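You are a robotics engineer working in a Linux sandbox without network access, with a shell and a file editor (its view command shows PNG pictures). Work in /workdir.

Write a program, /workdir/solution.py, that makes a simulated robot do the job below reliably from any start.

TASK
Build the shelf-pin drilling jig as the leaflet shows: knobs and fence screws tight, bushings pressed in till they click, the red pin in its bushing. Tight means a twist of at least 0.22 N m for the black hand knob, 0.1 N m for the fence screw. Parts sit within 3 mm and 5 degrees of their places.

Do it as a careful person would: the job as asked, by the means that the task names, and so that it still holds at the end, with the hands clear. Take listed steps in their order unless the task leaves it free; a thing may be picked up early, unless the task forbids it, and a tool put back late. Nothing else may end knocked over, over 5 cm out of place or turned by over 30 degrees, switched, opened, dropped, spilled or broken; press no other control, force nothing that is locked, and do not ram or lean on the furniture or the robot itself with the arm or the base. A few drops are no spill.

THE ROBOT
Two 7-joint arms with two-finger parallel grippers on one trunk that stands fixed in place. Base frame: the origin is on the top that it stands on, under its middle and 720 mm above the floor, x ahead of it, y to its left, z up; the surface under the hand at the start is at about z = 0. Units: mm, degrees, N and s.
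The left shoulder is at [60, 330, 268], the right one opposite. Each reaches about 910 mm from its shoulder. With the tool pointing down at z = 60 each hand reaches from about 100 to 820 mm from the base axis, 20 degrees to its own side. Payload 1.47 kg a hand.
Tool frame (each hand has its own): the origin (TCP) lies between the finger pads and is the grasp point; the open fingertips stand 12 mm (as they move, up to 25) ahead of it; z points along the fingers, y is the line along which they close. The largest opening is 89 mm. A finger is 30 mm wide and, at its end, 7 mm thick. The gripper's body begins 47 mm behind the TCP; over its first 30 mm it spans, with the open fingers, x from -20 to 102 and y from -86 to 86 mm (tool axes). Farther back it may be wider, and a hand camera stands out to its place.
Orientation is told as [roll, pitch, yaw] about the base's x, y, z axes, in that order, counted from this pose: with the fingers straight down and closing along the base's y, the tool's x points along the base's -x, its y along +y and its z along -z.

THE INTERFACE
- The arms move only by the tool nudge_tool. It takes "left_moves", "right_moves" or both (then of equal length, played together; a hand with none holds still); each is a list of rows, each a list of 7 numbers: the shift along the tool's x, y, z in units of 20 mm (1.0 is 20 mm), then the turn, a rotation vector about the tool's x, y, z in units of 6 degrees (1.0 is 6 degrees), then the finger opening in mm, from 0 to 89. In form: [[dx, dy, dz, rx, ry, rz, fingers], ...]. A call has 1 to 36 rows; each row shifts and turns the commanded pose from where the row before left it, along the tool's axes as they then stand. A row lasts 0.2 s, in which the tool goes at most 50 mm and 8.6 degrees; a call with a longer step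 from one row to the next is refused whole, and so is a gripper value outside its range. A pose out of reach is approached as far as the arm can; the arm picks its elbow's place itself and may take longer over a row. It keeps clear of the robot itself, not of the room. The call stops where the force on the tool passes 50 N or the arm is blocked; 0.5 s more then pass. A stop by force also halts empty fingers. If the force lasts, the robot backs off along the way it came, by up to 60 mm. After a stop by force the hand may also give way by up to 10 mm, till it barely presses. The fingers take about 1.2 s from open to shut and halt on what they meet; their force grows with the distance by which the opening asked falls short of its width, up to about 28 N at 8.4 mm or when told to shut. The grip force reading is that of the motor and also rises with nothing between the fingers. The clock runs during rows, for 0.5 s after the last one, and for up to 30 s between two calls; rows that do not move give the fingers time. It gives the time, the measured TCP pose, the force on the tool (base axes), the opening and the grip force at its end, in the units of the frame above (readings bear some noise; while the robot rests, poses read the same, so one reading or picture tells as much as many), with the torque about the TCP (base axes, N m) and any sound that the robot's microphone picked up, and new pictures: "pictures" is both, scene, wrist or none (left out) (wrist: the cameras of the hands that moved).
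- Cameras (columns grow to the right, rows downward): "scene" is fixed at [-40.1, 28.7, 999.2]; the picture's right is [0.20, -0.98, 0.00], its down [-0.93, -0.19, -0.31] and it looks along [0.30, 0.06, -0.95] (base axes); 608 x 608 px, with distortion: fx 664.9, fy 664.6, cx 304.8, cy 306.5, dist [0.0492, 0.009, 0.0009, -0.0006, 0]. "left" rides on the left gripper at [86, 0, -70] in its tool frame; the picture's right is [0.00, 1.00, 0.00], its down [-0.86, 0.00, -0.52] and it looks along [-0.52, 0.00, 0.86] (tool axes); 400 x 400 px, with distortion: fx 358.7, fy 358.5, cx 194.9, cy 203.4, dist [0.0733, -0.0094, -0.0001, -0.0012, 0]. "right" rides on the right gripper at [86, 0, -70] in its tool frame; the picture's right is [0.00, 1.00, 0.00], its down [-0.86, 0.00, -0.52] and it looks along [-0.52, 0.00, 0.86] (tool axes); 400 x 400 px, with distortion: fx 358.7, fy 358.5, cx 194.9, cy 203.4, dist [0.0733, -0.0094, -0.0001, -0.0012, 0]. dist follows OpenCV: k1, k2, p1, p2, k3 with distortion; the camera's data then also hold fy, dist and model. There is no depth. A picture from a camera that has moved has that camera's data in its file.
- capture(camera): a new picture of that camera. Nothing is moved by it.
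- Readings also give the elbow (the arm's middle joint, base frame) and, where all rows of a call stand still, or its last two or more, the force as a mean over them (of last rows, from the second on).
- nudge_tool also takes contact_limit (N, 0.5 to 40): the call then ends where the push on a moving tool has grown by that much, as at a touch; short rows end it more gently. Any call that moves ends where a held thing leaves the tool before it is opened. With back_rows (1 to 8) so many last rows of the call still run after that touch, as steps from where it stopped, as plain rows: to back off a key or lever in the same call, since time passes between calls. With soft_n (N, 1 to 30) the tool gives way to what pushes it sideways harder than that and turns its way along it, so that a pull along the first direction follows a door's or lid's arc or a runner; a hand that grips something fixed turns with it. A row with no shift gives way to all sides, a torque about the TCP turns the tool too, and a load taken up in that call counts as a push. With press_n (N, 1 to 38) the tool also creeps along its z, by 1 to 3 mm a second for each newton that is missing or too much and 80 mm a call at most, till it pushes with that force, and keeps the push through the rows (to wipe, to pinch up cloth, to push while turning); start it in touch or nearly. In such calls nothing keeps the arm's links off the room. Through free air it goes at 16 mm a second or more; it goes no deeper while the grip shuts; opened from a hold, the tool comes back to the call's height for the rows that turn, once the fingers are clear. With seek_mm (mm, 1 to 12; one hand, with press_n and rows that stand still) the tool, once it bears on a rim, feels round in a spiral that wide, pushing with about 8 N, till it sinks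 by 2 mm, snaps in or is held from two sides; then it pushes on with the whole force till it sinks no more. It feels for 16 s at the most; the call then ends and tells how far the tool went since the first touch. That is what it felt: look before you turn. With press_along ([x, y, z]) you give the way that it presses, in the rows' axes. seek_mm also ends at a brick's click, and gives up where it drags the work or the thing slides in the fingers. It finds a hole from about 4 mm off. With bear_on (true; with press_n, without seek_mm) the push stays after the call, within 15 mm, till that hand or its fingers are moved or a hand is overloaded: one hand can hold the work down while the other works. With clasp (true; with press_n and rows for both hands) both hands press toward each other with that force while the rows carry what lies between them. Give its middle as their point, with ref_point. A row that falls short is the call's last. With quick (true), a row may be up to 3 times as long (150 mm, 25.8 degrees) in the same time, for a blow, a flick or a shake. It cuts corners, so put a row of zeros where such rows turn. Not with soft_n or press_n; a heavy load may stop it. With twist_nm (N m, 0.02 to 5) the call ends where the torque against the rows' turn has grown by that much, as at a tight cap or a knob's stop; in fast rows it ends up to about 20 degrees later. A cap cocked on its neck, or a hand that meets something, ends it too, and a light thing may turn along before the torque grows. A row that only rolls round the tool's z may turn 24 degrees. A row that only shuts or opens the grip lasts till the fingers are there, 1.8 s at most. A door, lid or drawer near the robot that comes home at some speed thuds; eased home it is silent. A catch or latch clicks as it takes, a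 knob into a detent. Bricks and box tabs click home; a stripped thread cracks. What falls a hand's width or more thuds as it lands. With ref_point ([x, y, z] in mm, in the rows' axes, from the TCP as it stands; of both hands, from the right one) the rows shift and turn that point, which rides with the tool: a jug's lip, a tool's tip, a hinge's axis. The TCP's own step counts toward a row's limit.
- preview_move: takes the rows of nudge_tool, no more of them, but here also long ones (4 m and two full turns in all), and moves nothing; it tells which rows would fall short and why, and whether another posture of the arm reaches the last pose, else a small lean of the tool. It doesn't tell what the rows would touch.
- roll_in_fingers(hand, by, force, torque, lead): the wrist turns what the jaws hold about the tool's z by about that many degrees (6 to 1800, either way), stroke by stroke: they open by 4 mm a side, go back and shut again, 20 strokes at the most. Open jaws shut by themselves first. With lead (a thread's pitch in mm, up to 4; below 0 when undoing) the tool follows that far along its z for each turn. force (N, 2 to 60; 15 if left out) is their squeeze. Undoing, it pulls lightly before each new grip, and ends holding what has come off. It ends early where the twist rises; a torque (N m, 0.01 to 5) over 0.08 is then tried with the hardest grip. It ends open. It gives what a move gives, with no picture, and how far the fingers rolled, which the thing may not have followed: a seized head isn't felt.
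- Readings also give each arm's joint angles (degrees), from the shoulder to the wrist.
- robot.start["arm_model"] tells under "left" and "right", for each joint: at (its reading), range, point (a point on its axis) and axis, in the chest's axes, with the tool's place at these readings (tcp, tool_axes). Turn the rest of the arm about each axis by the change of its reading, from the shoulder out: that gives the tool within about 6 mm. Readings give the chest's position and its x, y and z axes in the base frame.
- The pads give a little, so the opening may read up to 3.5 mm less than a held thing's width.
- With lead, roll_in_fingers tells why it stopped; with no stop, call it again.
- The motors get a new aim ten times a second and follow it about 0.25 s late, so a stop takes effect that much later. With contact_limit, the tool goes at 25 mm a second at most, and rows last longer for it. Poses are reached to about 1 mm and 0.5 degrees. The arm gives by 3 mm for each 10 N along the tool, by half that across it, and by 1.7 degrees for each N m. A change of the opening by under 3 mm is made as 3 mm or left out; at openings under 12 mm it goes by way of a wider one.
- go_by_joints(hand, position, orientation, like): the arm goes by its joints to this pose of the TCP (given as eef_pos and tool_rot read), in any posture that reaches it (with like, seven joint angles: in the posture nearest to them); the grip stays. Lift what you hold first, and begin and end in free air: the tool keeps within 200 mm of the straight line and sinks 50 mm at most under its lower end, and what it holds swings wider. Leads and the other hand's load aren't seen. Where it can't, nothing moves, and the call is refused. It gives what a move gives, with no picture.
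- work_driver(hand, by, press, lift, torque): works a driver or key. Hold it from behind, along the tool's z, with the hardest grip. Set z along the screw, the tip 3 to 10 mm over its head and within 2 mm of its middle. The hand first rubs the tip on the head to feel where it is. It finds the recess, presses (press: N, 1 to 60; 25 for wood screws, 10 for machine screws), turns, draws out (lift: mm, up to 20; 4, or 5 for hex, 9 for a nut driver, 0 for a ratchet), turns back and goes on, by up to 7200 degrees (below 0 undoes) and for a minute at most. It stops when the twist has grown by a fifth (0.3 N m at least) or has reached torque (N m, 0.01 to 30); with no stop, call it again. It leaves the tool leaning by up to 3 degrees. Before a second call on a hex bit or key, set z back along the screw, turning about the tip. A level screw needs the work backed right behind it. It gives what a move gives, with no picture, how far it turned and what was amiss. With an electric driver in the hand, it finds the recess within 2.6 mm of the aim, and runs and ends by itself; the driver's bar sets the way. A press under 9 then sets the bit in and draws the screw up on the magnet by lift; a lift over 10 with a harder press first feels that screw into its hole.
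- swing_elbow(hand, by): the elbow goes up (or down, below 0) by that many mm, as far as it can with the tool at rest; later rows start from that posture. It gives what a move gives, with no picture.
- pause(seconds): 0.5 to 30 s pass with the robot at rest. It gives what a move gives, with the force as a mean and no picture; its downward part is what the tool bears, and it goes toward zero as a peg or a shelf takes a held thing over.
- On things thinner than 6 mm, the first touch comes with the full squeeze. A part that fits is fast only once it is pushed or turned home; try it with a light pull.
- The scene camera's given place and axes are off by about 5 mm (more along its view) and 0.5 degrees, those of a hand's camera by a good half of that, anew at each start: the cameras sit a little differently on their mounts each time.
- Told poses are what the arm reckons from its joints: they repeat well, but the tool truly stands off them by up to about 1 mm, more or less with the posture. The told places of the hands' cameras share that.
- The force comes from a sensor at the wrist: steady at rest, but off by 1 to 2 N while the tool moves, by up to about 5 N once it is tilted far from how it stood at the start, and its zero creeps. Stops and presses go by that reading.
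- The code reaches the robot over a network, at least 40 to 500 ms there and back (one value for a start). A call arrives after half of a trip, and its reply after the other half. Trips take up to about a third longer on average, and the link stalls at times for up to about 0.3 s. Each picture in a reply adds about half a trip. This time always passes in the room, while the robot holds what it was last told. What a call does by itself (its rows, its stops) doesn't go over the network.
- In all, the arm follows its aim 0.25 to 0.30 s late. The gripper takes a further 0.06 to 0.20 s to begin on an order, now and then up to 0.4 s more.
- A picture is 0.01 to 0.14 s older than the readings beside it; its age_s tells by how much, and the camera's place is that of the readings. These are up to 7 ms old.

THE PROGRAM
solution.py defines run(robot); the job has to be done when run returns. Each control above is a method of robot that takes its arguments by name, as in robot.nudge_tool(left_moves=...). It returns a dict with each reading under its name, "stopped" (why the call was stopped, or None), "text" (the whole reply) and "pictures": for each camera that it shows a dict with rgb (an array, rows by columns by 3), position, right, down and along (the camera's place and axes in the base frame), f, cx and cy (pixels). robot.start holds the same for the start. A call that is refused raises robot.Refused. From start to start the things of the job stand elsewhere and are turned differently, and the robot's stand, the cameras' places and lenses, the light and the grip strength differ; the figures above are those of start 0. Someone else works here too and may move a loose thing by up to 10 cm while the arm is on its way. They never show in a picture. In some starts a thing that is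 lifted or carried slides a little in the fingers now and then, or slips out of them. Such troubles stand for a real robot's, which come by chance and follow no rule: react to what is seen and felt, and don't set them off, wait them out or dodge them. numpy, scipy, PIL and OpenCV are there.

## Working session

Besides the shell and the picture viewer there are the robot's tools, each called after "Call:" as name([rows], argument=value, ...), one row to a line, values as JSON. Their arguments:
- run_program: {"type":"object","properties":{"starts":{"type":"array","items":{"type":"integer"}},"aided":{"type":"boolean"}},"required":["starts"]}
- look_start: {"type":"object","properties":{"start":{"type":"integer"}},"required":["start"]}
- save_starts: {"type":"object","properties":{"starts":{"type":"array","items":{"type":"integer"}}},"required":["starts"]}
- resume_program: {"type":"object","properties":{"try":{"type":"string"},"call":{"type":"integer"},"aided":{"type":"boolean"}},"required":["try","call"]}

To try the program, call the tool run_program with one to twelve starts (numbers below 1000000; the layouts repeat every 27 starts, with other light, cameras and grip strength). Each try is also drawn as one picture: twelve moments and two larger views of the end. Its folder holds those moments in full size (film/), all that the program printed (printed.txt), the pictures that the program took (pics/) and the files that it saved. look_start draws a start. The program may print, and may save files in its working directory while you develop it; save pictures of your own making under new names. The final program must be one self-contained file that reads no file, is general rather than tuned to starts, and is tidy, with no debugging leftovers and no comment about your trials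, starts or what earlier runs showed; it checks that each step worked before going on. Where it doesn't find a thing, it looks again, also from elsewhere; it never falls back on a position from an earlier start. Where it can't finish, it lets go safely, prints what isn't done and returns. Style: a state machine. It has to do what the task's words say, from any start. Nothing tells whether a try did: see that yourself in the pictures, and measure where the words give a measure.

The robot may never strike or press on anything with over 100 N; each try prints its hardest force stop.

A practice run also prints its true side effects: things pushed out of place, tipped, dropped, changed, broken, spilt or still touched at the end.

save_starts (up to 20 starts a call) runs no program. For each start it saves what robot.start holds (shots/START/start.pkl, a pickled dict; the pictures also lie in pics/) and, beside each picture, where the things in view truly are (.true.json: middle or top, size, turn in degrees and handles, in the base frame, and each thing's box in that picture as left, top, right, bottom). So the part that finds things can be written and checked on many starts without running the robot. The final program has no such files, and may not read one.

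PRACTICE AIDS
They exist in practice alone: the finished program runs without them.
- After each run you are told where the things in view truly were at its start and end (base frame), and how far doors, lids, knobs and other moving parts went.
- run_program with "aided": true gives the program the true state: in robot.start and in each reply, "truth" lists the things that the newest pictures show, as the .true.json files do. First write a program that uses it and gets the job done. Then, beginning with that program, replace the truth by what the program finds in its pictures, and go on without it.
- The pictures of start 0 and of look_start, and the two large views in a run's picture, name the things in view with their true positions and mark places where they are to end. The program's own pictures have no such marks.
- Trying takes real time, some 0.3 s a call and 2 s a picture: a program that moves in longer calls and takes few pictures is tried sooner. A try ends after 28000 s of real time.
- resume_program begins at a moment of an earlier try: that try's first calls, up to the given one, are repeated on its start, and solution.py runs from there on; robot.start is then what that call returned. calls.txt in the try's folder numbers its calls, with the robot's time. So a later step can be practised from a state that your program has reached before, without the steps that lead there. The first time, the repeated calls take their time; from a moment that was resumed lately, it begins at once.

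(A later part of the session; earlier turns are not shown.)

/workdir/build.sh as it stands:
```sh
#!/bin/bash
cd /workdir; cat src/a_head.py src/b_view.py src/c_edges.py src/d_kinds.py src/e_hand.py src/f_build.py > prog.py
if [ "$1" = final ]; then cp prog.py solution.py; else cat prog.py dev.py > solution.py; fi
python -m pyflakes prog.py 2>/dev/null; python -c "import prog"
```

```bash
cd /workdir && ./build.sh && wc -l src/*.py && cat src/a_head.py src/b_view.py
```

```text
  115 src/a_head.py
  231 src/b_view.py
  109 src/c_edges.py
  178 src/d_kinds.py
  250 src/e_hand.py
  970 src/f_build.py
 1853 total
"""Builds the shelf-pin drilling jig with two arms, their wrist cameras and their sense of touch.

Lengths are in mm, angles in degrees. A pose is (x, y, heading, height of the top). A thing's own y
runs along its length; on the jig, x points from the guide bar to the fence and y to the pin's end.
"""
from collections import namedtuple
from contextlib import suppress
from copy import copy
from functools import cached_property, partial
from operator import itemgetter

import cv2
import numpy as np
from scipy.ndimage import gaussian_filter1d, maximum_filter
from scipy.optimize import minimize
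from scipy.spatial.transform import Rotation

# The measures of the kit, on the jig and on the trays.
BAR_X, FENCE_X = -22, 25
STUD_YS, SCREW_YS, BUSHING_YS = (-125, 125), (70, -70), (-80, -48, -16, 16, 48, 80)
BASE_TOP, STUD_TOP, SPACER_TOP, BAR_TOP, WASHER_TOP, KNOB_TOP = 18, 74, 38, 56, 58, 80.5
BUSHING_TOP, PIN_TOP, FENCE_TOP, LOOSE_SCREW_TOP, SCREW_TOP = 65, 82, 34, 44, 38.3
PEGS, PEG_RADIUS, PEG_TOP = [(-26, 30), (-26, -30)], 7, 30
STAND_SIZE, STAND_TOP, DRIVER_TOP, PANEL_TOP, PANEL_FOOT = (35, 52, 70), 70, 226, 29.4, 93.7
LEAFLET_HALF, LEAFLET_LENGTH, LEAFLET_LEAN = 210, 300, 26
LOBE, THREAD_PITCH, KNOB_TWIST = 360 / 7, 1.25, 0.34


class Trouble(Exception):
    """A step did not work."""


class OutOfReach(Trouble):
    """An arm fell short of its aim."""


def turn(angle, axis="z"):
    return Rotation.from_euler(axis, angle, degrees=True).as_matrix()


def spot(pose, x, y):
    """Where the point (x, y) of a thing with this pose lies."""
    return np.asarray(pose[:2], float) + turn(pose[2])[:2, :2] @ (x, y)


def apart(one, other):
    """The level distance between two places or poses."""
    return np.hypot(one[0] - other[0], one[1] - other[1])


def bearing(start, end):
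    return np.degrees(np.arctan2(end[1] - start[1], end[0] - start[0]))


def wrap(angle, period):
    return (angle + period / 2) % period - period / 2


def ramp(value, low, high):
    return np.clip((value - low) / (high - low), 0, 1)


def robust_solve(matrix, values, prior, scale):
    """Least squares that ignores outliers; gives the solution and what it leaves unexplained."""
    weights = np.ones(len(values))
    for width in (4 * scale, 2 * scale, scale, scale, scale):
        weighted = matrix.T * weights
        solution = np.linalg.solve(weighted @ matrix + np.diag(prior), weighted @ values)
        rest = values - matrix @ solution
        weights = 1 / (1 + (rest / width) ** 2) ** 2
    return solution, rest


# ---------------------------------------------------------------- the space that things take up

Block = namedtuple("Block", "origin axes low high")


def box(pose, size):
    """The block of a thing with this half width, half length and height."""
    return Block(np.array([pose[0], pose[1], pose[3]]), turn(pose[2]), -np.array(size), np.array([*size[:2], 0]))


def post(place, top, radius, height):
    """Blocks that make up an upright cylinder."""
    count = 3 if radius < 20 else 6
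    size = radius * np.sin(np.pi / 2 / count), radius * np.cos(np.pi / 2 / count)
    return [box((*place[:2], heading, top), (*np.multiply(size, 1 + 0.7 / count ** 2), height))
            for heading in range(0, 180, 180 // count)]


def swollen(blocks, margin):
    return [block._replace(low=block.low - margin, high=block.high + margin) for block in blocks]


def corners(block, height):
    """The corners of the block's part above this height."""
    points = block.origin + np.stack(np.meshgrid(*zip(block.low, block.high)), -1).reshape(-1, 3) @ block.axes.T
    return points + np.maximum(0, height - points[:, 2:]) * block.axes[:, 2] / block.axes[2, 2]


def lattice(low, high, step):
    """Points that fill the box between two corners."""
    lines = [np.linspace(a, b, int(abs(b - a) / step) + 2) for a, b in zip(low, high)]
    return np.stack(np.meshgrid(*lines), -1).reshape(-1, 3)


def clearance(points, blocks):
    """The least distance from the points to the blocks, below zero where they reach in."""
    least = np.inf
    for origin, axes, low, high in blocks:
        local = (points - origin) @ axes
        out = np.maximum(low - local, local - high)
        least = min(least, (np.linalg.norm(np.maximum(out, 0), axis=1) + np.minimum(out.max(1), 0)).min())
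    return least
# ---------------------------------------------------------------- pictures

class View:
    """A wrist picture with the camera's pose, the tool's pose and what stands in front of the lens."""

    def __init__(self, picture, correction, tcp, tool, blocks):
        self.picture, self.tcp, self.tool, self.blocks = picture, tcp, tool, list(blocks)
        self.rgb = np.asarray(picture["rgb"], np.float32) / 255
        self.linear = self.rgb ** 2.2
        self.remount(correction)

    def remount(self, correction):
        """Shifts and turns the told camera pose, in the camera's own axes."""
        told = camera_axes(self.picture)
        self.eye = np.array(self.picture["position"], float) + told @ correction[:3]
        self.axes = told @ Rotation.from_rotvec(correction[3:]).as_matrix()

    def pixels(self, points):
        lens = self.picture
        ahead = (points - self.eye) @ self.axes
        x, y = (np.clip(ahead[..., k] / np.maximum(ahead[..., 2], 1), -1.5, 1.5) for k in (0, 1))
        k1, k2, p1, p2, k3 = lens.get("dist", [0] * 5)
        r2 = x * x + y * y
        radial = 1 + r2 * (k1 + r2 * (k2 + r2 * k3))
        u = lens["f"] * (x * radial + 2 * p1 * x * y + p2 * (r2 + 2 * x * x)) + lens["cx"]
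        v = lens.get("fy", lens["f"]) * (y * radial + p1 * (r2 + 2 * y * y) + 2 * p2 * x * y) + lens["cy"]
        return u.astype(np.float32), v.astype(np.float32)

    def sample(self, image, points):
        """The image's values at a two-dimensional array of points in space."""
        return cv2.remap(image, *self.pixels(points), cv2.INTER_CUBIC, borderMode=cv2.BORDER_REPLICATE)

    def frames(self, u, v):
        rows, columns = self.rgb.shape[:2]
        return (u > 4) & (v > 4) & (u < columns - 5) & (v < rows - 5)

    def sees(self, points, blocks=()):
        """Which points lie in the picture with nothing known in front of them."""
        clear = self.frames(*self.pixels(points))
        for origin, axes, low, high in (*self.blocks, *blocks):
            start, ray = (self.eye - origin) @ axes, (points - self.eye) @ axes + 1e-9
            first, second = (low - start) / ray, (high - start) / ray
            enter, leave = np.minimum(first, second).max(-1), np.maximum(first, second).min(-1)
            clear &= ~((enter < leave) & (enter > 0) & (enter < 0.98))
        return clear

    @cached_property
    def colours(self):
        """For each pixel, how much it looks like each of the colours of the job."""
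        red, green, blue = cv2.split(cv2.GaussianBlur(self.rgb, (0, 0), 0.7))

        def lead(one, other):
            return (one - other) / (one + other + 0.04)

        is_blue = ramp(lead(blue, green), 0.06, 0.14) * ramp(lead(blue, red), 0.15, 0.3)
        is_table = ramp(lead(green, red), 0.03, 0.08) * ramp(lead(green, blue), -0.08, -0.02)
        is_red = ramp(lead(red, green), 0.15, 0.26)
        is_wood = ramp(lead(red, blue), 0.05, 0.12) * (1 - is_table)
        other = (1 - is_table) * (1 - is_blue) * (1 - is_red)
        is_grey = other * (1 - is_wood)
        warmth = lead(red, blue) - np.average(lead(red, blue), weights=is_table + 1e-6)
        is_steel = other * ramp(warmth, 0.16, 0.09) * ramp(green, 0.12, 0.22)
        is_brass = ramp(warmth, 0.38, 0.46) * (1 - is_red)
        return {"table": is_table, "not table": 1 - is_table, "blue": is_blue, "red": is_red, "other": other,
                "wood": is_wood * (1 - is_red), "grey": is_grey, "steel": is_steel, "red or steel": is_red + is_steel,
                "brass": is_brass, "dark or brass": is_grey * ramp(green, 0.6, 0.45) + is_brass,
                "orange": ramp(lead(red, blue), 0.33, 0.45) * ramp(lead(red, green), 0.1, 0.16),
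                "ruddy": ramp(lead(red, green), 0.125, 0.19), "light": np.log(red + green + 0.1)}

    def since(self, earlier):
        """This view with its colours blanked out wherever an earlier one from the same pose shows the same."""
        old, new = (np.log(cv2.GaussianBlur(view.rgb, (0, 0), 0.7) + 0.05) for view in (earlier, self))
        new, near = new - np.median(new - old), np.ones((5, 5))
        is_new = ramp(np.maximum(cv2.erode(old, near) - new, new - cv2.dilate(old, near)).max(2), 0.04, 0.12)
        changes = copy(self)
        changes.colours = {name: colour * is_new for name, colour in self.colours.items()}
        return changes


def camera_axes(picture):
    axes = np.array([picture["right"], picture["down"], picture["along"]], float).T
    return Rotation.from_matrix(axes).as_matrix()


# ---------------------------------------------------------------- finding things by their colours

class Chart:
    """Views laid onto one level plane, in which shapes are looked for; blocks that rise above it are left blank."""

    def __init__(self, views, centre, half, height, step, blocks=()):
        half = np.broadcast_to(half, 2)
        self.xs, self.ys = (centre[k] + np.arange(-half[k], half[k] + step / 2, step) for k in (0, 1))
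        self.points = np.stack(np.broadcast_arrays(self.xs[:, None], self.ys, float(height)), -1)
        self.step, self.views, self.maps = step, views, {}
        self.pixels, self.seen = [view.pixels(self.points) for view in views], []
        for view, pixels in zip(views, self.pixels):
            solids = [corners(block, height) for block in (*view.blocks, *blocks) if corners(block, 0)[:, 2].max() > height]
            self.seen.append(view.frames(*pixels) * (1 - self.silhouette(view.eye, solids)))
        self.count = sum(self.seen)

    def colour(self, name):
        """One map of this colour for each view, blank where the view sees nothing."""
        if name not in self.maps:
            self.maps[name] = [seen * cv2.remap(view.colours[name], *pixels, cv2.INTER_CUBIC)
                               for view, pixels, seen in zip(self.views, self.pixels, self.seen)]
        return self.maps[name]

    def grid(self, radius, heading=0):
        """The x and y, in axes of this heading, of the cells round a point."""
        ruler = np.arange(-(radius // self.step), radius // self.step + 1) * self.step
        return np.einsum("ji,jkl->ikl", turn(heading)[:2, :2], np.meshgrid(ruler, ruler, indexing="ij"))

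    def mean(self, name, shape, share=0.6):
        """A colour's mean over the shape laid at each point; NaN where too little of it is seen."""
        kernel = shape.astype(np.float32) / shape.sum()
        total, count, seen = (cv2.filter2D(image, -1, kernel, borderType=cv2.BORDER_CONSTANT)
                              for image in (sum(self.colour(name)), self.count, np.sign(self.count)))
        return np.where(seen > share, total / np.maximum(count, 1e-3), np.nan)

    def ring(self, name, inner, outer, share=0.6):
        distance = np.hypot(*self.grid(outer))
        return self.mean(name, (distance >= inner) & (distance <= outer), share)

    def silhouette(self, eye, solids):
        """The cells that convex solids, each given by points, hide from this eye."""
        cells = np.zeros(self.points.shape[:2], np.float32)
        for points in solids:
            rays = points - eye
            spots = eye[:2] + rays[:, :2] * (self.points[0, 0, 2] - eye[2]) / rays[:, 2:].clip(max=-10) - self.points[0, 0, :2]
            hull = cv2.convexHull(np.round(16 * spots[:, ::-1] / self.step).astype(np.int32))
            cv2.fillConvexPoly(cells, hull, 1, cv2.LINE_8, 4)
        return cells

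    def contrast(self, name, inner, outer):
        """How much more of a colour shows on the solids that `inner` gives for an eye than on the rest of the outer."""
        sums = np.zeros((2, 2))
        for view, seen, colour in zip(self.views, self.seen, self.colour(name)):
            sums += [(np.vdot(cells, colour), np.vdot(cells, seen))
                     for cells in (self.silhouette(view.eye, inner(view.eye)), self.silhouette(view.eye, outer))]
        inside, rim = sums[0], sums[1] - sums[0]
        return inside[0] / (inside[1] + 20) - (rim[0] + 20) / (rim[1] + 20)

    def peaks(self, scores, floor, spacing, half, headings=(0,)):
        """The poses near the middle at which the scores, one for each heading, peak, and those scores."""
        scores = np.nan_to_num(scores, nan=-1)
        score, middle = scores.max(0), (self.xs.mean(), self.ys.mean())
        rows, columns = np.nonzero((score == maximum_filter(score, int(2 * spacing / self.step) | 1)) & (score > floor))
        found = []
        for row, column in sorted(zip(rows, columns), key=lambda cell: -score[cell]):
            x, y, top = self.points[row, column]
            if np.all(np.abs(np.subtract((x, y), middle)) <= half) and all(apart((x, y), o) > spacing for o, _ in found):
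                found.append(((x, y, headings[scores[:, row, column].argmax()], top), min(1, score[row, column])))
        return found


def find_board(size, colour, views, centre, half, top):
    """Poses at which a rectangle of this colour lies by itself, best first."""
    chart = Chart(views, centre, np.add(half, size[1] + 20), top, 3)
    headings, scores = np.arange(-45, 46, 3), []
    for heading in headings:
        across, along = (abs(ruler) - extent for ruler, extent in zip(chart.grid(np.hypot(*size[:2]) + 20, heading), size))
        inside, rim = (across < 0) & (along < 0), (np.maximum(across, along) > -8)
        beside = np.minimum(1, chart.mean(colour, (across > 1) & (across < 14) & (along < 0), 0.3))
        beyond = np.nan_to_num(chart.mean(colour, (along > 1) & (along < 14) & (across < 0), 0.2), nan=0.5)
        body = np.minimum(chart.mean(colour, inside), chart.mean(colour, inside & rim, 0.4))
        scores.append(body * (1 - beside) ** 1.5 * (1 - 0.4 * beyond))
    return chart.peaks(scores, 0.25, 25, half, headings)[:5]


def find_round(score, views, centre, half, top):
    """Poses at which the top of a round thing shows, best first."""
    chart = Chart(views, centre, np.add(half, 35), top, 1)
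    return chart.peaks([score(chart)], 0.35, 12, half)[:12]


def find_driver(views, centre, half, top):
    """Poses at which a cross lies on top of an upright orange body."""
    chart, *lower = (Chart(views, centre, np.add(half, 35), top - depth, 1.5) for depth in (0, 30, 60))
    contrast = chart.ring("light", 9, 15) - chart.ring("light", 0, 4.5)
    cross = 0.9 * ramp(contrast, 0.0, 0.15) + 0.1 * ramp(contrast, 0.15, 1)
    body = ramp(sum(level.ring("orange", 10, 20, 0.3) for level in lower), 0.3, 0.9)
    face = chart.ring("wood", 9, 17) + chart.ring("red", 9, 17)
    free = ramp(chart.ring("table", 28, 34, 0.3) + chart.ring("grey", 28, 34, 0.3), 0.0, 0.3)
    return [((x, y, heading, top), score) for (x, y, _, _), score in chart.peaks([cross * body * face * free], 0.3, 12, half)[:3]
            for heading in range(-60, 61, 12)]


def find_leaflet(views, centre, half):
    """The block of the leaflet, which leans back from the line where it meets the table."""
    chart = Chart(views, centre, np.add(half, (90, LEAFLET_HALF + 40)), 0, 4)
    headings, scores = np.arange(-30, 31, 3), []
    for heading in headings:
        back, along = chart.grid(LEAFLET_HALF + 40, heading)
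        beyond = abs(along) - LEAFLET_HALF
        paper = np.min([chart.mean("other", (back > 0) & (back < 60) & (abs(along - middle) < 70), 0.3)
                        for middle in (-140, 0, 140)], 0)
        before = chart.mean("table", (back < 0) & (back > -10) & (beyond < 0), 0.4)
        beside = chart.mean("table", (back > 0) & (back < 20) & (beyond > 0) & (beyond < 30), 0.2)
        scores.append(paper ** 2 * before * (1 + np.nan_to_num(beside, nan=0.5)) / 2)
    return [Block(np.array([x, y, 0]), turn(heading) @ turn(LEAFLET_LEAN, "y"),
                  np.array([0, -LEAFLET_HALF - 8, -40]), np.array([250, LEAFLET_HALF + 8, LEAFLET_LENGTH]))
            for (x, y, heading, _), _ in chart.peaks(scores, 0.2, 40, half, headings)[:1]]


def spacer_score(chart):
    hole = ramp(chart.ring("light", 6, 12) - chart.ring("light", 0, 3), 0.0, 0.3)
    return chart.ring("blue", 6, 13) * (1 - chart.ring("blue", 22, 30, 0.3)) * (0.5 + 0.5 * hole)


def washer_score(chart):
    return chart.ring("grey", 6, 10) * (1 - chart.ring("grey", 14, 18, 0.3))


def knob_score(chart):
    brass = chart.ring("light", 4.5, 7)
    star = ramp(brass - chart.ring("light", 9, 13), 0.08, 0.4) * ramp(chart.ring("grey", 9, 13), 0.1, 0.7)
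    bore = ramp(brass - chart.ring("light", 0, 3), 0.1, 0.5)
    return star * bore * ramp(chart.ring("table", 20, 30, 0.3), 0.1, 0.3)


def bushing_score(chart):
    bore = ramp(chart.ring("light", 4.5, 8) - chart.ring("light", 0, 2.5), 0.05, 0.4)
    return chart.ring("grey", 4, 8) * (1 - chart.ring("grey", 11, 14, 0.3)) * bore


def pin_score(chart):
    return chart.ring("red", 5, 8.5) * (1 - chart.ring("red", 10.5, 13, 0.3)) * 1.3


def screw_score(chart):
    return chart.ring("grey", 0, 5) * (1 - chart.ring("grey", 6.5, 9, 0.3))
```

```bash
cd /workdir && cat src/c_edges.py src/d_kinds.py
```

```text
# ---------------------------------------------------------------- measuring things by their edges

# An outline lies in a thing's own axes, heights counted from its top. Its mix of red, green and blue
# falls along its normals. Where it faces the camera, the edge that shows lies lower by `drop`.
Outline = namedtuple("Outline", "points normals mix drop")
BRIGHT, RED, BLUE, STEEL = (1, 0, 0), (1, -1.7, 0), (-0.5, -0.5, 1), (-0.7, 0, 1)
HIDDEN = np.nan


def circle(radius, mix, drop=0, centre=(0, 0, 0), tilt=0):
    """A round outline; with a radius below zero, that of a hole."""
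    angles = np.linspace(0, 2 * np.pi, max(16, int(4 * abs(radius))), endpoint=False)
    normals = np.c_[np.cos(angles), np.sin(angles), 0 * angles]
    normals = Rotation.from_euler("y", tilt, degrees=True).apply(normals)
    return Outline(centre + radius * normals, normals, mix, drop)


def rectangle(size, mix, drop=0, shrink=0):
    points, normals = [], []
    for axis, sign in ((0, 1), (0, -1), (1, 1), (1, -1)):
        normal, half = sign * np.eye(3)[axis], size[1 - axis]
        for along in np.linspace(3 - half, half - 3, max(8, int(half / 2))):
            points.append(normal * (size[axis] - shrink) + along * np.eye(3)[1 - axis])
            normals.append(normal)
    return Outline(np.array(points), np.array(normals), mix, drop)


def panel_end(depth, way):
    """The upper (way 1) or the lower (way -1) end of the black panel on the driver's side."""
    points = [(x, 21, -depth) for x in range(-10, 11, 2)] + [(x, 21, -depth - way * z) for x in (-13, 13) for z in range(3, 16, 3)]
    normals = [(0, way, 0)] * 11 + [(1, 0, 0)] * 5 + [(-1, 0, 0)] * 5
    return Outline(np.array(points, float), np.array(normals, float), BRIGHT, 0)


def edge_offsets(view, mix, points, normals, reach):
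    """How far along each normal the mix falls most steeply; NaN where there is no clear edge."""
    steps = np.arange(-reach - 0.4, reach + 0.5, 0.2)
    lines = points[:, None] + steps[:, None] * normals[:, None]
    sideways = np.cross(normals, (0, 0, 0.5))[:, None]
    light = sum(view.sample(view.linear, lines + k * sideways) for k in (-1, 0, 1)) / 3
    fall = -gaussian_filter1d(light @ mix, 1.5, axis=1, order=1, mode="nearest") / 0.2
    rows, peak = np.arange(len(points)), fall[:, 2:-2].argmax(1) + 2
    before, most, after = (fall[rows, peak + k] for k in (-1, 0, 1))
    clear = (most >= np.maximum(before, after)) & (most > 0.05 * (light[rows, peak] @ np.abs(mix)) + 0.002)
    return np.where(clear, steps[peak] + 0.1 * (before - after) / np.minimum(before - 2 * most + after, -1e-9), np.nan)


def edge_equations(view, outlines, pose, reach, blocks):
    """One row for each edge point in sight: how the pose and the camera's mount move it, and its offset."""
    origin, rows = np.array([pose[0], pose[1], pose[3]]), [np.zeros((0, 11))]
    coarse = max(1, np.linalg.norm(view.eye - origin) / 220)
    for points, normals, mix, drop in outlines:
        points, normals = origin + points @ turn(pose[2]).T, normals @ turn(pose[2]).T
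        facing = ((view.eye - points) * normals).sum(1) > 0
        points[facing, 2] -= drop
        use = np.isfinite(points[:, 2])
        use[use] = view.sees(points[use], blocks)
        if use.any():
            points, normals = points[use], normals[use]
            rays = points - view.eye
            across = np.cross(np.cross(normals, (0, 0, 1)), rays)
            across /= (across * normals).sum(1, keepdims=True)
            rows.append(np.c_[across[:, :2], np.radians(np.cross(points - origin, across)[:, 2]), across[:, 2],
                              -across @ view.axes, -np.cross(rays, across) @ view.axes,
                              edge_offsets(view, np.array(mix, float), points, normals, reach * coarse)])
    return np.vstack(rows) / coarse


def fit(views, outlines, pose, reach=4, blocks=(), free=(1, 1, 0, 0)):
    """Moves the pose till the outlines lie on the edges; also gives the share that does.

    It may be free to move across the first view, along it, in its heading and in its height.
    """
    pose, ways = np.array(pose, float), np.eye(4)
    ways[:2, :2] = views[0].tool[:2, 1::-1]
    for span in (reach, max(reach / 2, 1.5), 1.5, 1.0):
        rows = np.vstack([edge_equations(view, outlines, pose, span, blocks) for view in views])
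        found = rows[np.isfinite(rows[:, -1])]
        if len(found) < 8:
            return pose, 0.0
        shift, rest = robust_solve(found[:, :4] @ (ways * free), found[:, -1], np.full(4, 0.05), span / 3)
        pose += ways @ shift
    return pose, np.sum(abs(rest) < 0.5) / len(rows)


def fit_held(view, outlines, pose, free):
    """Fits a held thing, which may have slid down in the fingers."""
    slides = (0, 4, 8) if free[3] else (0,)
    return max((fit([view], outlines, pose - (0, 0, 0, slide), 3, free=free) for slide in slides), key=itemgetter(1))


def fit_mount(views, things):
    """The correction of a camera's mount under which all views agree on where the things lie."""
    correction, poses = np.zeros(6), np.array([pose for _, pose in things], float)
    for span in (8, 6, 4, 2, 1.2, 1.2):
        rows = []
        for view in views:
            view.remount(correction)
            for k, (outlines, _) in enumerate(things):
                own = edge_equations(view, outlines, poses[k], span, ())
                rows.append(np.c_[np.kron(np.eye(len(things))[k], own[:, :3]), own[:, 4:]])
        rows = np.vstack(rows)
        found = rows[np.isfinite(rows[:, -1])]
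        shift, rest = robust_solve(found[:, :-1], found[:, -1], np.full(found.shape[1] - 1, 1e-3), span / 4)
        poses[:, :3] += shift[:-6].reshape(-1, 3)
        correction += shift[-6:]
    return correction, np.sum(abs(rest) < 0.5) / max(len(rows), 1)


# ---------------------------------------------------------------- the things of the job

# size: half width, half length and height. tops: the heights at which its top may be met.
# bite: how far below its top the fingertips take it.
Kind = namedtuple("Kind", "name size outlines search tops bite body", defaults=[None])
# A round part: its colour, its cylinders as (radius, depth of the upper end, of the lower end), the
# tilts at which it can lie, and how much of its top end is left free when it is picked up lying.
Body = namedtuple("Body", "colour cylinders tilts free")


def board(name, size, colour, outlines, bite=0):
    return Kind(name, size, outlines, partial(find_board, size, colour), (size[2],), bite)


def disc(name, radius, score, outlines, tops, bite, body):
    return Kind(name, (radius, radius, body.cylinders[-1][2]), outlines, partial(find_round, score), tops, bite, body)


def holes(radius, ys, x=0, depth=0):
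    return [circle(-radius, BRIGHT, centre=(x, y, -depth)) for y in ys]


BASE = board("base", (55, 146, BASE_TOP), "other",
             [rectangle((55, 146), BRIGHT, HIDDEN, 0.4), *holes(3.5, SCREW_YS, FENCE_X, 4)])
BASE_CLOSE_UP = [rectangle((55, 146), BRIGHT, 0, 0.4), *BASE.outlines[1:]]
BAR = board("guide bar", (18, 143, 18), "ruddy",
            [rectangle((18, 143), RED, 18, 0.1), *holes(6.2, BUSHING_YS), *holes(4.4, STUD_YS)], 14)
FENCE = board("fence", (10, 100, 20), "other", [rectangle((10, 100), BRIGHT, HIDDEN, 0.3), *holes(3.3, SCREW_YS)], 12)
BUSHING_TRAY = board("bushing tray", (45, 72.5, 24), "other", [rectangle((45, 72.5), BRIGHT, HIDDEN, 0.3)])
PARTS_TRAY = board("parts tray", (45, 72.5, 18), "other", [rectangle((45, 72.5), BRIGHT, HIDDEN, 0.3)])
SPACER = disc("spacer", 14, spacer_score, [circle(13.7, BLUE, HIDDEN, (0, 0, -0.8)), circle(-4.6, BLUE, 0, (0, 0, -0.8))],
              (20,), 14, Body("blue", [(14, 0, 20)], (90,), 11))
WASHER = disc("washer", 12, washer_score, [circle(11.7, STEEL, 0.3)], (20, PEG_TOP, 2), 5,
              Body("steel", [(12, 0, 2)], (25, 50), 0))
LEANING_WASHER = WASHER._replace(name="leaning washer", outlines=[circle(11.7, STEEL, 0.3, tilt=29)], tops=(25.4,))
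KNOB = disc("knob", 17, knob_score, [circle(7.6, BRIGHT), circle(-4.4, BRIGHT)], (22.5,), 13.5,
            Body("dark or brass", [(15.5, 0, 12), (9.5, 12, 22.5)], (53, 90, 180), 14.5))
BUSHING = disc("bushing", 9, bushing_score, [circle(8.6, STEEL, HIDDEN)], (33,), 6.5,
               Body("steel", [(9, 0, 9), (6, 9, 25)], (80, 180), 12))
PIN = disc("pin", 9, pin_score, [circle(9, RED, 13.5, (0, 0, -1.5))], (49,), 13,
           Body("red or steel", [(9, 0, 15), (2.5, 15, 47)], (90, 180), 19))
SCREW = disc("screw", 5.4, screw_score, [circle(5.3, STEEL, HIDDEN, (0, 0, -0.5))], (38,), 7,
             Body("steel", [(5.4, 0, 4), (3, 4, 34)], (84, 180), 11))
DRIVER = Kind("driver", (21, 21, 220), [panel_end(PANEL_TOP, 1), panel_end(PANEL_FOOT, -1)], find_driver, (DRIVER_TOP,), 49.5)
STAND_OUTLINES = [rectangle(STAND_SIZE, BRIGHT)]
UNIT_CIRCLE = circle(1, BRIGHT).points


class Thing:
    """A thing of some kind at some pose. Its colours fit by `score`, and this `share` of its edges shows.

    If it has fallen, its top leans towards its heading by `tilt`.
    """

    def __init__(self, kind, pose, score=1.0, share=1.0, tilt=0):
        self.kind, self.pose, self.score, self.share, self.tilt = kind, np.array(pose, float), score, share, tilt

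    @property
    def is_round(self):
        return self.kind.body is not None

    @property
    def axes(self):
        return turn(self.pose[2]) @ turn(self.tilt, "y")

    def point(self, depth):
        """The point of its axis at this depth below its top."""
        return self.pose[[0, 1, 3]] - depth * self.axes[:, 2]

    @property
    def middle(self):
        return self.point(self.kind.size[2] / 2)

    @property
    def blocks(self):
        x, y, height = self.kind.size
        if self.tilt:
            x, y, half = abs(turn(self.tilt, "y")) @ (x, y, height / 2)
            return [box((*self.middle[:2], self.pose[2], self.middle[2] + half), (x, y, 2 * half))]
        return post(self.pose, self.pose[3], x, height) if self.is_round else [box(self.pose, self.kind.size)]

    def solids(self, margin=0):
        """Points on the rims of each of its cylinders, swollen by the margin."""
        axes = self.axes
        return [np.vstack([self.pose[[0, 1, 3]] + ((radius + margin) * UNIT_CIRCLE - (0, 0, depth)) @ axes.T
                           for depth in (upper - margin, lower + margin)])
                for radius, upper, lower in self.kind.body.cylinders]

    def brass_face(self, eye):
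        """Points round that end of a knob's brass core which shows to this eye, if one does."""
        return [self.point(depth) + radius * UNIT_CIRCLE @ self.axes.T for radius, depth, way in ((7.6, 0, 1), (8.5, 22.5, -1))
                if way * (eye - self.point(depth)) @ self.axes[:, 2] > 0]

    def measured(self, views, reach=4, blocks=()):
        pose, share = fit(views, self.kind.outlines, self.pose, reach, blocks, (1, 1, not self.is_round, 0))
        return Thing(self.kind, pose, self.score, share)


def find(kind, views, centre, half, pegs=(), least=0.5, hints=(), tops=()):
    """The things of this kind that the views show round this place, best first."""
    guesses = [Thing(kind, *guess) for top in tops or kind.tops for guess in kind.search(views, centre, half, top)]
    things = [guess.measured(views, reach) for guess in (*guesses, *hints) for reach in (2, 5)]
    if kind is WASHER:
        things += [leaning_washer(views, guess, peg) for guess in guesses for peg in pegs
                   if 8 < apart(guess.pose, peg) < 24]
    found = []
    for thing in sorted(things, key=lambda thing: -thing.share * thing.score):
        if thing.share > least and all(apart(thing.pose, other.pose) > 1.7 * kind.size[0] for other in found):
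            found.append(thing)
    return found


def leaning_washer(views, washer, peg):
    """The washer, taken to lean with its high edge on this peg."""
    for reach in (5, 2):
        pose = (*washer.pose[:2], bearing(peg, washer.pose), *LEANING_WASHER.tops)
        washer = Thing(LEANING_WASHER, pose, washer.score).measured(views, reach)
    return washer


def fallen(kind, x, y, height, heading, tilt):
    """A thing with its middle at this place."""
    top = np.array([x, y, height]) + (turn(heading) @ turn(tilt, "y"))[:, 2] * kind.size[2] / 2
    return Thing(kind, (*top[:2], heading, top[2]), tilt=tilt)


def rest_height(kind, tilt):
    """How high a round part's middle is over what it rests on."""
    return -np.vstack(fallen(kind, 0, 0, 0, 0, tilt).solids())[:, 2].min()


def fit_fallen(kind, views, place, floor, step, blocks):
    """The round part, upright or not, whose silhouettes best fit the views round this place on this floor."""
    middle = np.array([[*place[:2], floor + 10]])
    views = sorted(views, key=lambda view: (not view.sees(middle)[0], np.linalg.norm(view.eye - middle)))[:5]
    chart = Chart(views, place, kind.size[2] / 2 + 24, floor + rest_height(kind, kind.body.tilts[0]), step, blocks)

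    def misfit(figures):
        thing = fallen(kind, *figures)
        inner, outer = ([points.clip((-np.inf, -np.inf, floor)) for points in thing.solids(margin)] for margin in (0, 3))
        brass = chart.contrast("brass", thing.brass_face, outer) if kind is KNOB else 0
        return -chart.contrast(kind.body.colour, lambda eye: inner, outer) - brass / 3

    def refined(figures, steps):
        moves = np.diag(steps)[np.nonzero(steps)[0]]
        best = minimize(lambda amounts: misfit(figures + amounts @ moves), np.zeros(len(moves)), method="Nelder-Mead",
                        options={"initial_simplex": np.eye(len(moves) + 1, len(moves), -1), "xatol": 0.05, "fatol": 0.003})
        return best.fun, figures + best.x @ moves

    guesses = [(*place[:2], top - kind.size[2] / 2, 0, 0) for top in kind.tops if 0 < top - floor < kind.size[2]]
    for tilt in (0, *kind.body.tilts):
        choice = [(*place[:2], floor + rest_height(kind, tilt), heading, tilt) for heading in range(0, 180, 20)]
        heading = min(choice, key=misfit)[3]
        guesses += [(*choice[0][:3], heading + flip, tilt) for flip in ((0, 180) if tilt % 180 else (0,))]
    fits = [refined(np.array(guess), (4, 4, 0, 15 * (guess[4] % 180 > 0), 0)) for guess in guesses]
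    fits += [refined(figures, (-2, -2, 0, -8, 0)) for _, figures in fits if figures[4] % 180]
    propped = [refined(figures, (1, 1, 2, 5, -10)) for _, figures in sorted(fits, key=itemgetter(0))[:3] if figures[4] % 180]
    fits += [(value + 0.05, figures) for value, figures in propped if figures[2] > floor + rest_height(kind, figures[4]) - 1.5]
    best = min(fits, key=itemgetter(0))
    thing = fallen(kind, *best[1])
    thing.score = -best[0]
    return thing


def find_fallen(kind, views, centre, half, floor_at, blocks):
    """The round parts of this kind, fallen or not, that show outside the blocks round this place, best first."""
    body, spots = kind.body, []
    span = np.hypot(kind.size[0], kind.size[2] / 2)
    filled = sum(2 * radius * (lower - upper + 4) for radius, upper, lower in body.cylinders) / (np.pi * span ** 2)
    for floor in (0, BASE_TOP, BUSHING_TRAY.size[2]):
        chart = Chart(views, centre, np.add(half, 35), floor + rest_height(kind, body.tilts[0]), 2, blocks)
        around = np.nan_to_num(chart.ring(body.colour, span + 3, span + 9, 0.2))
        score = (chart.ring(body.colour, 0, span, 0.4) + chart.ring(body.colour, 0, span / 2, 0.3)) / 2 - around
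        spots += [(value, pose, floor) for pose, value in chart.peaks([score], filled / 4, 12, half) if floor_at(pose) == floor]
    things = [fit_fallen(kind, views, pose, floor, 1, blocks) for _, pose, floor in sorted(spots, reverse=True)[:10]]
    return sorted((thing for thing in things if thing.score > 0.4), key=lambda thing: -thing.score)
```

```bash
cd /workdir && cat src/e_hand.py
```

```text
# ---------------------------------------------------------------- the hands

DOWN = np.diag([-1.0, 1.0, -1.0])
SHOULDERS = {"left": (60, 330), "right": (60, -330)}
WIDE, ALONG = 89, -90
LOW, HIGH = 160, 320
FOLDED, STRETCHED = 188, 700
PARKS = {"left": (300, 540, HIGH), "right": (300, -540, HIGH)}
PARKED_JOINTS = {"left": [10, -42, -36, 129, -23, 87, 73], "right": [10, -42, -36, 129, -23, 87, -107]}

# A held thing: its kind, its width between the fingers, where the middle of its top lies in tool axes,
# its heading less the tool's yaw, the hand's place and yaw when it took the thing, its tilt (AWRY
# if that is not known), and how often it has failed to go into its seat.
Load = namedtuple("Load", "kind width offset skew origin yaw tilt failures", defaults=[0, 0])
AWRY = 1


def fingertips(opening):
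    """How far the fingertips stand ahead of the TCP."""
    return np.interp(opening, (28, 36, 45, 60, 89), (25.2, 24.6, 23.5, 21.2, 12.3))


def hand_shape(opening):
    """Points that fill the fingers and the body of a hand, in tool axes."""
    half, tip = opening / 2, fingertips(opening)
    finger = np.vstack([lattice((-14.5, half, tip - 17), (14.5, half + 7, tip), 4),
                        lattice((-15, half, tip - 38), (15, half + 12, tip - 17), 6),
                        lattice((-20, half, -47), (20, half + 24, tip - 38), 12),
                        lattice((-20, 0, -77), (20, half + 42, -47), 12)])
    return np.vstack([finger, finger * (1, -1, 1), lattice((20, -35, -110), (110, 35, -47), 18),
                      lattice((-45, -45, -250), (45, 45, -77), 30)])


class Hand:
    """An arm with its gripper and its camera. The tool points down unless it is swung; its yaw is not wrapped."""

    def __init__(self, robot, side):
        self.robot, self.side, self.reply = robot, side, robot.start
        self.correction, self.bias, self.lens_to_tcp = np.zeros(6), np.zeros(3), None
        self.aim, self.axes, self.load = self.tcp, self.tool, None
        self.opening, self.is_swung = min(WIDE, float(self.width)), False

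    def reading(self, name):
        return np.array(self.reply[f"{self.side}_{name}"], float)

    @property
    def tcp(self):
        return self.reading("eef_pos") - self.bias

    @property
    def tool(self):
        return Rotation.from_euler("xyz", self.reading("tool_rot"), degrees=True).as_matrix() @ DOWN

    @property
    def width(self):
        return self.reading("gripper_width")

    @property
    def twist(self):
        return self.reading("wrist_torque")[2]

    @property
    def heard_click(self):
        return any(sound in str(self.reply.get("heard")) for sound in ("click", "snap"))

    @property
    def yaw(self):
        """The yaw that is thought commanded, with as many whole turns as the wrist has made."""
        wrist = self.joints[6] * (1 if self.side == "left" else -1)
        near = bearing(SHOULDERS[self.side], self.tcp) - 180 + wrist
        return near + wrap(bearing((0, 0), -self.axes[:2, 0]) - near, 360)

    @property
    def joints(self):
        return self.reading("joint angles")

    @property
    def is_parked(self):
        return np.linalg.norm(self.aim - PARKS[self.side]) < 10

    def reaches(self, place):
        """Whether the arm stretches as far as this place."""
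        return np.hypot(apart(place, SHOULDERS[self.side]), place[2] - 32) < STRETCHED

    def yaw_range(self, place):
        """The yaws that the wrist allows over this place."""
        azimuth = bearing(SHOULDERS[self.side], place)
        return azimuth - 345, azimuth - 12

    def allowed_yaw(self, place, yaw):
        """The yaw over this place that comes nearest to the given one."""
        low, high = self.yaw_range(place)
        return np.clip((low + high) / 2 + wrap(yaw - (low + high) / 2, 360), low + 1, high - 1)

    def shape(self, place, axes, opening=None):
        """Points that fill the hand and its load with the TCP at this place."""
        points = hand_shape(self.width if opening is None else opening)
        if self.load:
            x, y, height = self.load.kind.size
            own = lattice((-x, -y, -height), (x, y, 0), 20) @ (DOWN @ turn(self.load.skew)).T
            points = np.vstack([points, self.load.offset + own])
        return place + points @ axes.T

    def note(self, reply, astray=False):
        """Takes in a reply, draws the pose that is thought commanded towards the measured one, and checks the load."""
        self.reply = reply
        error = Rotation.from_matrix(self.tool @ self.axes.T).as_rotvec()
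        astray = astray or np.linalg.norm(self.tcp - self.aim) > 3 or np.degrees(np.linalg.norm(error)) > 4
        if astray or np.linalg.norm(self.reading("contact_force")) < 2.5:
            trust = 1 if astray else 0.5
            self.aim = self.aim + trust * (self.tcp - self.aim)
            self.axes = Rotation.from_rotvec(trust * error).as_matrix() @ self.axes
        if self.load and self.width < self.load.width - 3.5:
            name, self.load = self.load.kind.name, None
            raise Trouble(f"the {name} has slipped from the fingers")

    def play(self, path, **options):
        """Runs a list of (place, tool axes) as rows; tells whether the robot stopped it."""
        for first in range(0, len(path), 36):
            rows = []
            for place, axes in path[first:first + 36]:
                shift = self.axes.T @ (place - self.aim) / 20
                spin = Rotation.from_matrix(self.axes.T @ axes).as_rotvec(degrees=True) / 6
                rows.append([float(value) for value in (*shift, *spin, self.opening)])
                self.aim, self.axes = place, axes
            self.reply = self.robot.nudge_tool(**{f"{self.side}_moves": rows}, **options)
            if self.reply["stopped"]:
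                break
        self.note(self.reply, astray=bool(self.reply["stopped"]))
        return bool(self.reply["stopped"])

    def line(self, waypoints, step, spin=8):
        """The path through a list of (place, yaw), in short enough rows."""
        path, start, yaw = [], self.aim, self.yaw
        for end, end_yaw in waypoints:
            end = np.array(end, float)
            count = int(np.ceil(max(np.linalg.norm(end - start) / step, abs(end_yaw - yaw) / spin, 1)))
            places, yaws = np.linspace(start, end, count + 1)[1:], np.linspace(yaw, end_yaw, count + 1)[1:]
            path += [(place, turn(angle) @ DOWN) for place, angle in zip(places, yaws)]
            start, yaw = end, end_yaw
        return path

    def follow(self, path, **options):
        """Plays a path till the arm gets to its end or the robot stops it; tells whether it did that."""
        end, axes = path[-1]
        for _ in range(3):
            if self.play(path, **options):
                return True
            gap, path = np.linalg.norm(self.tcp - end), path[-1:]
            if gap < 6:
                return False
            if gap > 40 or np.degrees(Rotation.from_matrix(axes.T @ self.axes).magnitude()) > 8:
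                break
        raise OutOfReach(f"the {self.side} hand did not get to its place")

    def move(self, *waypoints, step=40):
        """Goes through free air by a list of (place, yaw)."""
        path = self.line(waypoints, step)
        if self.follow(path + path[-1:]):
            raise Trouble(f"the {self.side} hand was stopped on its way")

    def settle(self, place, yaw):
        """Goes a short way, and corrects till the hand and the foot of its load are measured to be there."""
        place, foot = np.array(place, float), (0, 0, -max(60, self.load.kind.size[2] if self.load else 0))
        self.move((place, yaw), step=15)
        for _ in range(4):
            shift, error = place - self.tcp, Rotation.from_matrix(turn(yaw) @ DOWN @ self.tool.T).as_rotvec()
            worst = max(np.linalg.norm(shift * (1, 1, 0.5)), np.linalg.norm((shift + np.cross(error, foot))[:2]))
            if worst < 0.5 and np.degrees(np.linalg.norm(error)) < 0.5:
                break
            self.play([(self.aim + 0.6 * shift, Rotation.from_rotvec(0.6 * error).as_matrix() @ self.axes)])

    def glide(self, place, step, limit=None, **options):
        """Goes straight to a place without turning; tells whether a touch of `limit` newtons ended that."""
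        places = np.linspace(self.aim, place, int(np.linalg.norm(place - self.aim) / step) + 2)[1:]
        return self.follow([(place, self.axes) for place in places], **({"contact_limit": limit} if limit else {}), **options)

    def slide(self, height, step, limit=None):
        """Glides up or down."""
        return self.glide(np.array([*self.aim[:2], height]), step, limit)

    def swing(self, place, axes):
        """Goes straight through free air to a pose in which the tool need not point down."""
        spin = Rotation.from_matrix(axes @ self.axes.T).as_rotvec(degrees=True)
        count = int(max(np.linalg.norm(place - self.aim) / 20, np.linalg.norm(spin) / 5)) + 1
        path = [(self.aim + part * (place - self.aim), Rotation.from_rotvec(part * spin, degrees=True).as_matrix() @ self.axes)
                for part in np.linspace(0, 1, count + 1)[1:]]
        if self.follow(path + path[-1:]):
            raise Trouble(f"the {self.side} hand was stopped on its way")

    def stand_up(self):
        """Draws a swung hand back along its fingers, and points it down again."""
        if self.axes[2, 2] > -0.99:
            with suppress(OutOfReach):
                self.swing(self.aim - 170 * self.axes[:, 2], self.axes)
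            self.swing(self.aim, Rotation.align_vectors([0, 0, -1], self.axes[:, 2])[0].as_matrix() @ self.axes)

    def roll(self, angle, spin=23, **options):
        """Turns clockwise, seen from above; tells whether the robot stopped that."""
        angles = np.linspace(0, angle, int(abs(angle) / spin) + 2)[1:]
        return self.play([(self.aim, self.axes @ turn(part)) for part in angles], **options)

    def seek(self):
        """Feels round for a hole with the held thing, and pushes it in."""
        rows = [[0, 0, 0, 0, 0, 0, self.opening]] * 2
        self.note(self.robot.nudge_tool(**{f"{self.side}_moves": rows}, press_n=6, seek_mm=3), astray=True)

    def take_posture(self, joints):
        """Brings the arm into the posture nearest to these joint angles, with the tool where it is."""
        pose = {"position": self.reading("eef_pos").tolist(), "orientation": self.reading("tool_rot").tolist()}
        self.note(self.robot.go_by_joints(hand=self.side, like=[float(angle) for angle in joints], **pose), astray=True)

    def swing_out(self):
        """Swings the elbow outwards, so that the arm can fold further."""
        if self.joints[2] > -25:
            self.is_swung = True
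            self.take_posture(self.joints + (-45 - self.joints[2]) * np.array([-0.7, 0, 1, 0, 1, 0, -0.7]))

    def unwind(self):
        """Gives the parked arm its usual posture, with the elbow out of the other arm's way."""
        self.is_swung = False
        if abs(self.joints - PARKED_JOINTS[self.side]).max() > 15:
            self.take_posture(PARKED_JOINTS[self.side])

    def grip(self, opening):
        self.opening = opening
        self.play([(self.aim, self.axes)])

    def look(self):
        picture = self.robot.capture(camera=self.side)["pictures"][self.side]
        tcp, half, tip = self.tcp, self.width / 2, fingertips(self.width)
        if self.lens_to_tcp is not None:
            tcp[:2] = (picture["position"] + camera_axes(picture) @ self.lens_to_tcp)[:2]
        margin = 7 if self.lens_to_tcp is None else 1.5
        fingers = [Block(tcp, self.tool, np.array([-15, low, -60]) - margin, np.array([15, high, tip]) + margin)
                   for low, high in ((half, half + 40), (-half - 40, -half))]
        return View(picture, self.correction, tcp, self.tool, fingers)

    def calibrate(self, views, correction):
        """Takes the camera's correction, and ties the pose readings to the camera's poses in these views."""
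        matrix = np.vstack([np.c_[np.eye(3, 2), camera_axes(view.picture)] for view in views])
        gaps = np.concatenate([view.tcp - view.picture["position"] for view in views])
        solution = np.linalg.lstsq(matrix, gaps, rcond=None)[0]
        self.correction, self.lens_to_tcp = correction, solution[2:]
        self.shift_readings((*solution[:2], 0))

    def shift_readings(self, excess):
        self.bias, self.aim = self.bias + excess, self.aim - excess
```

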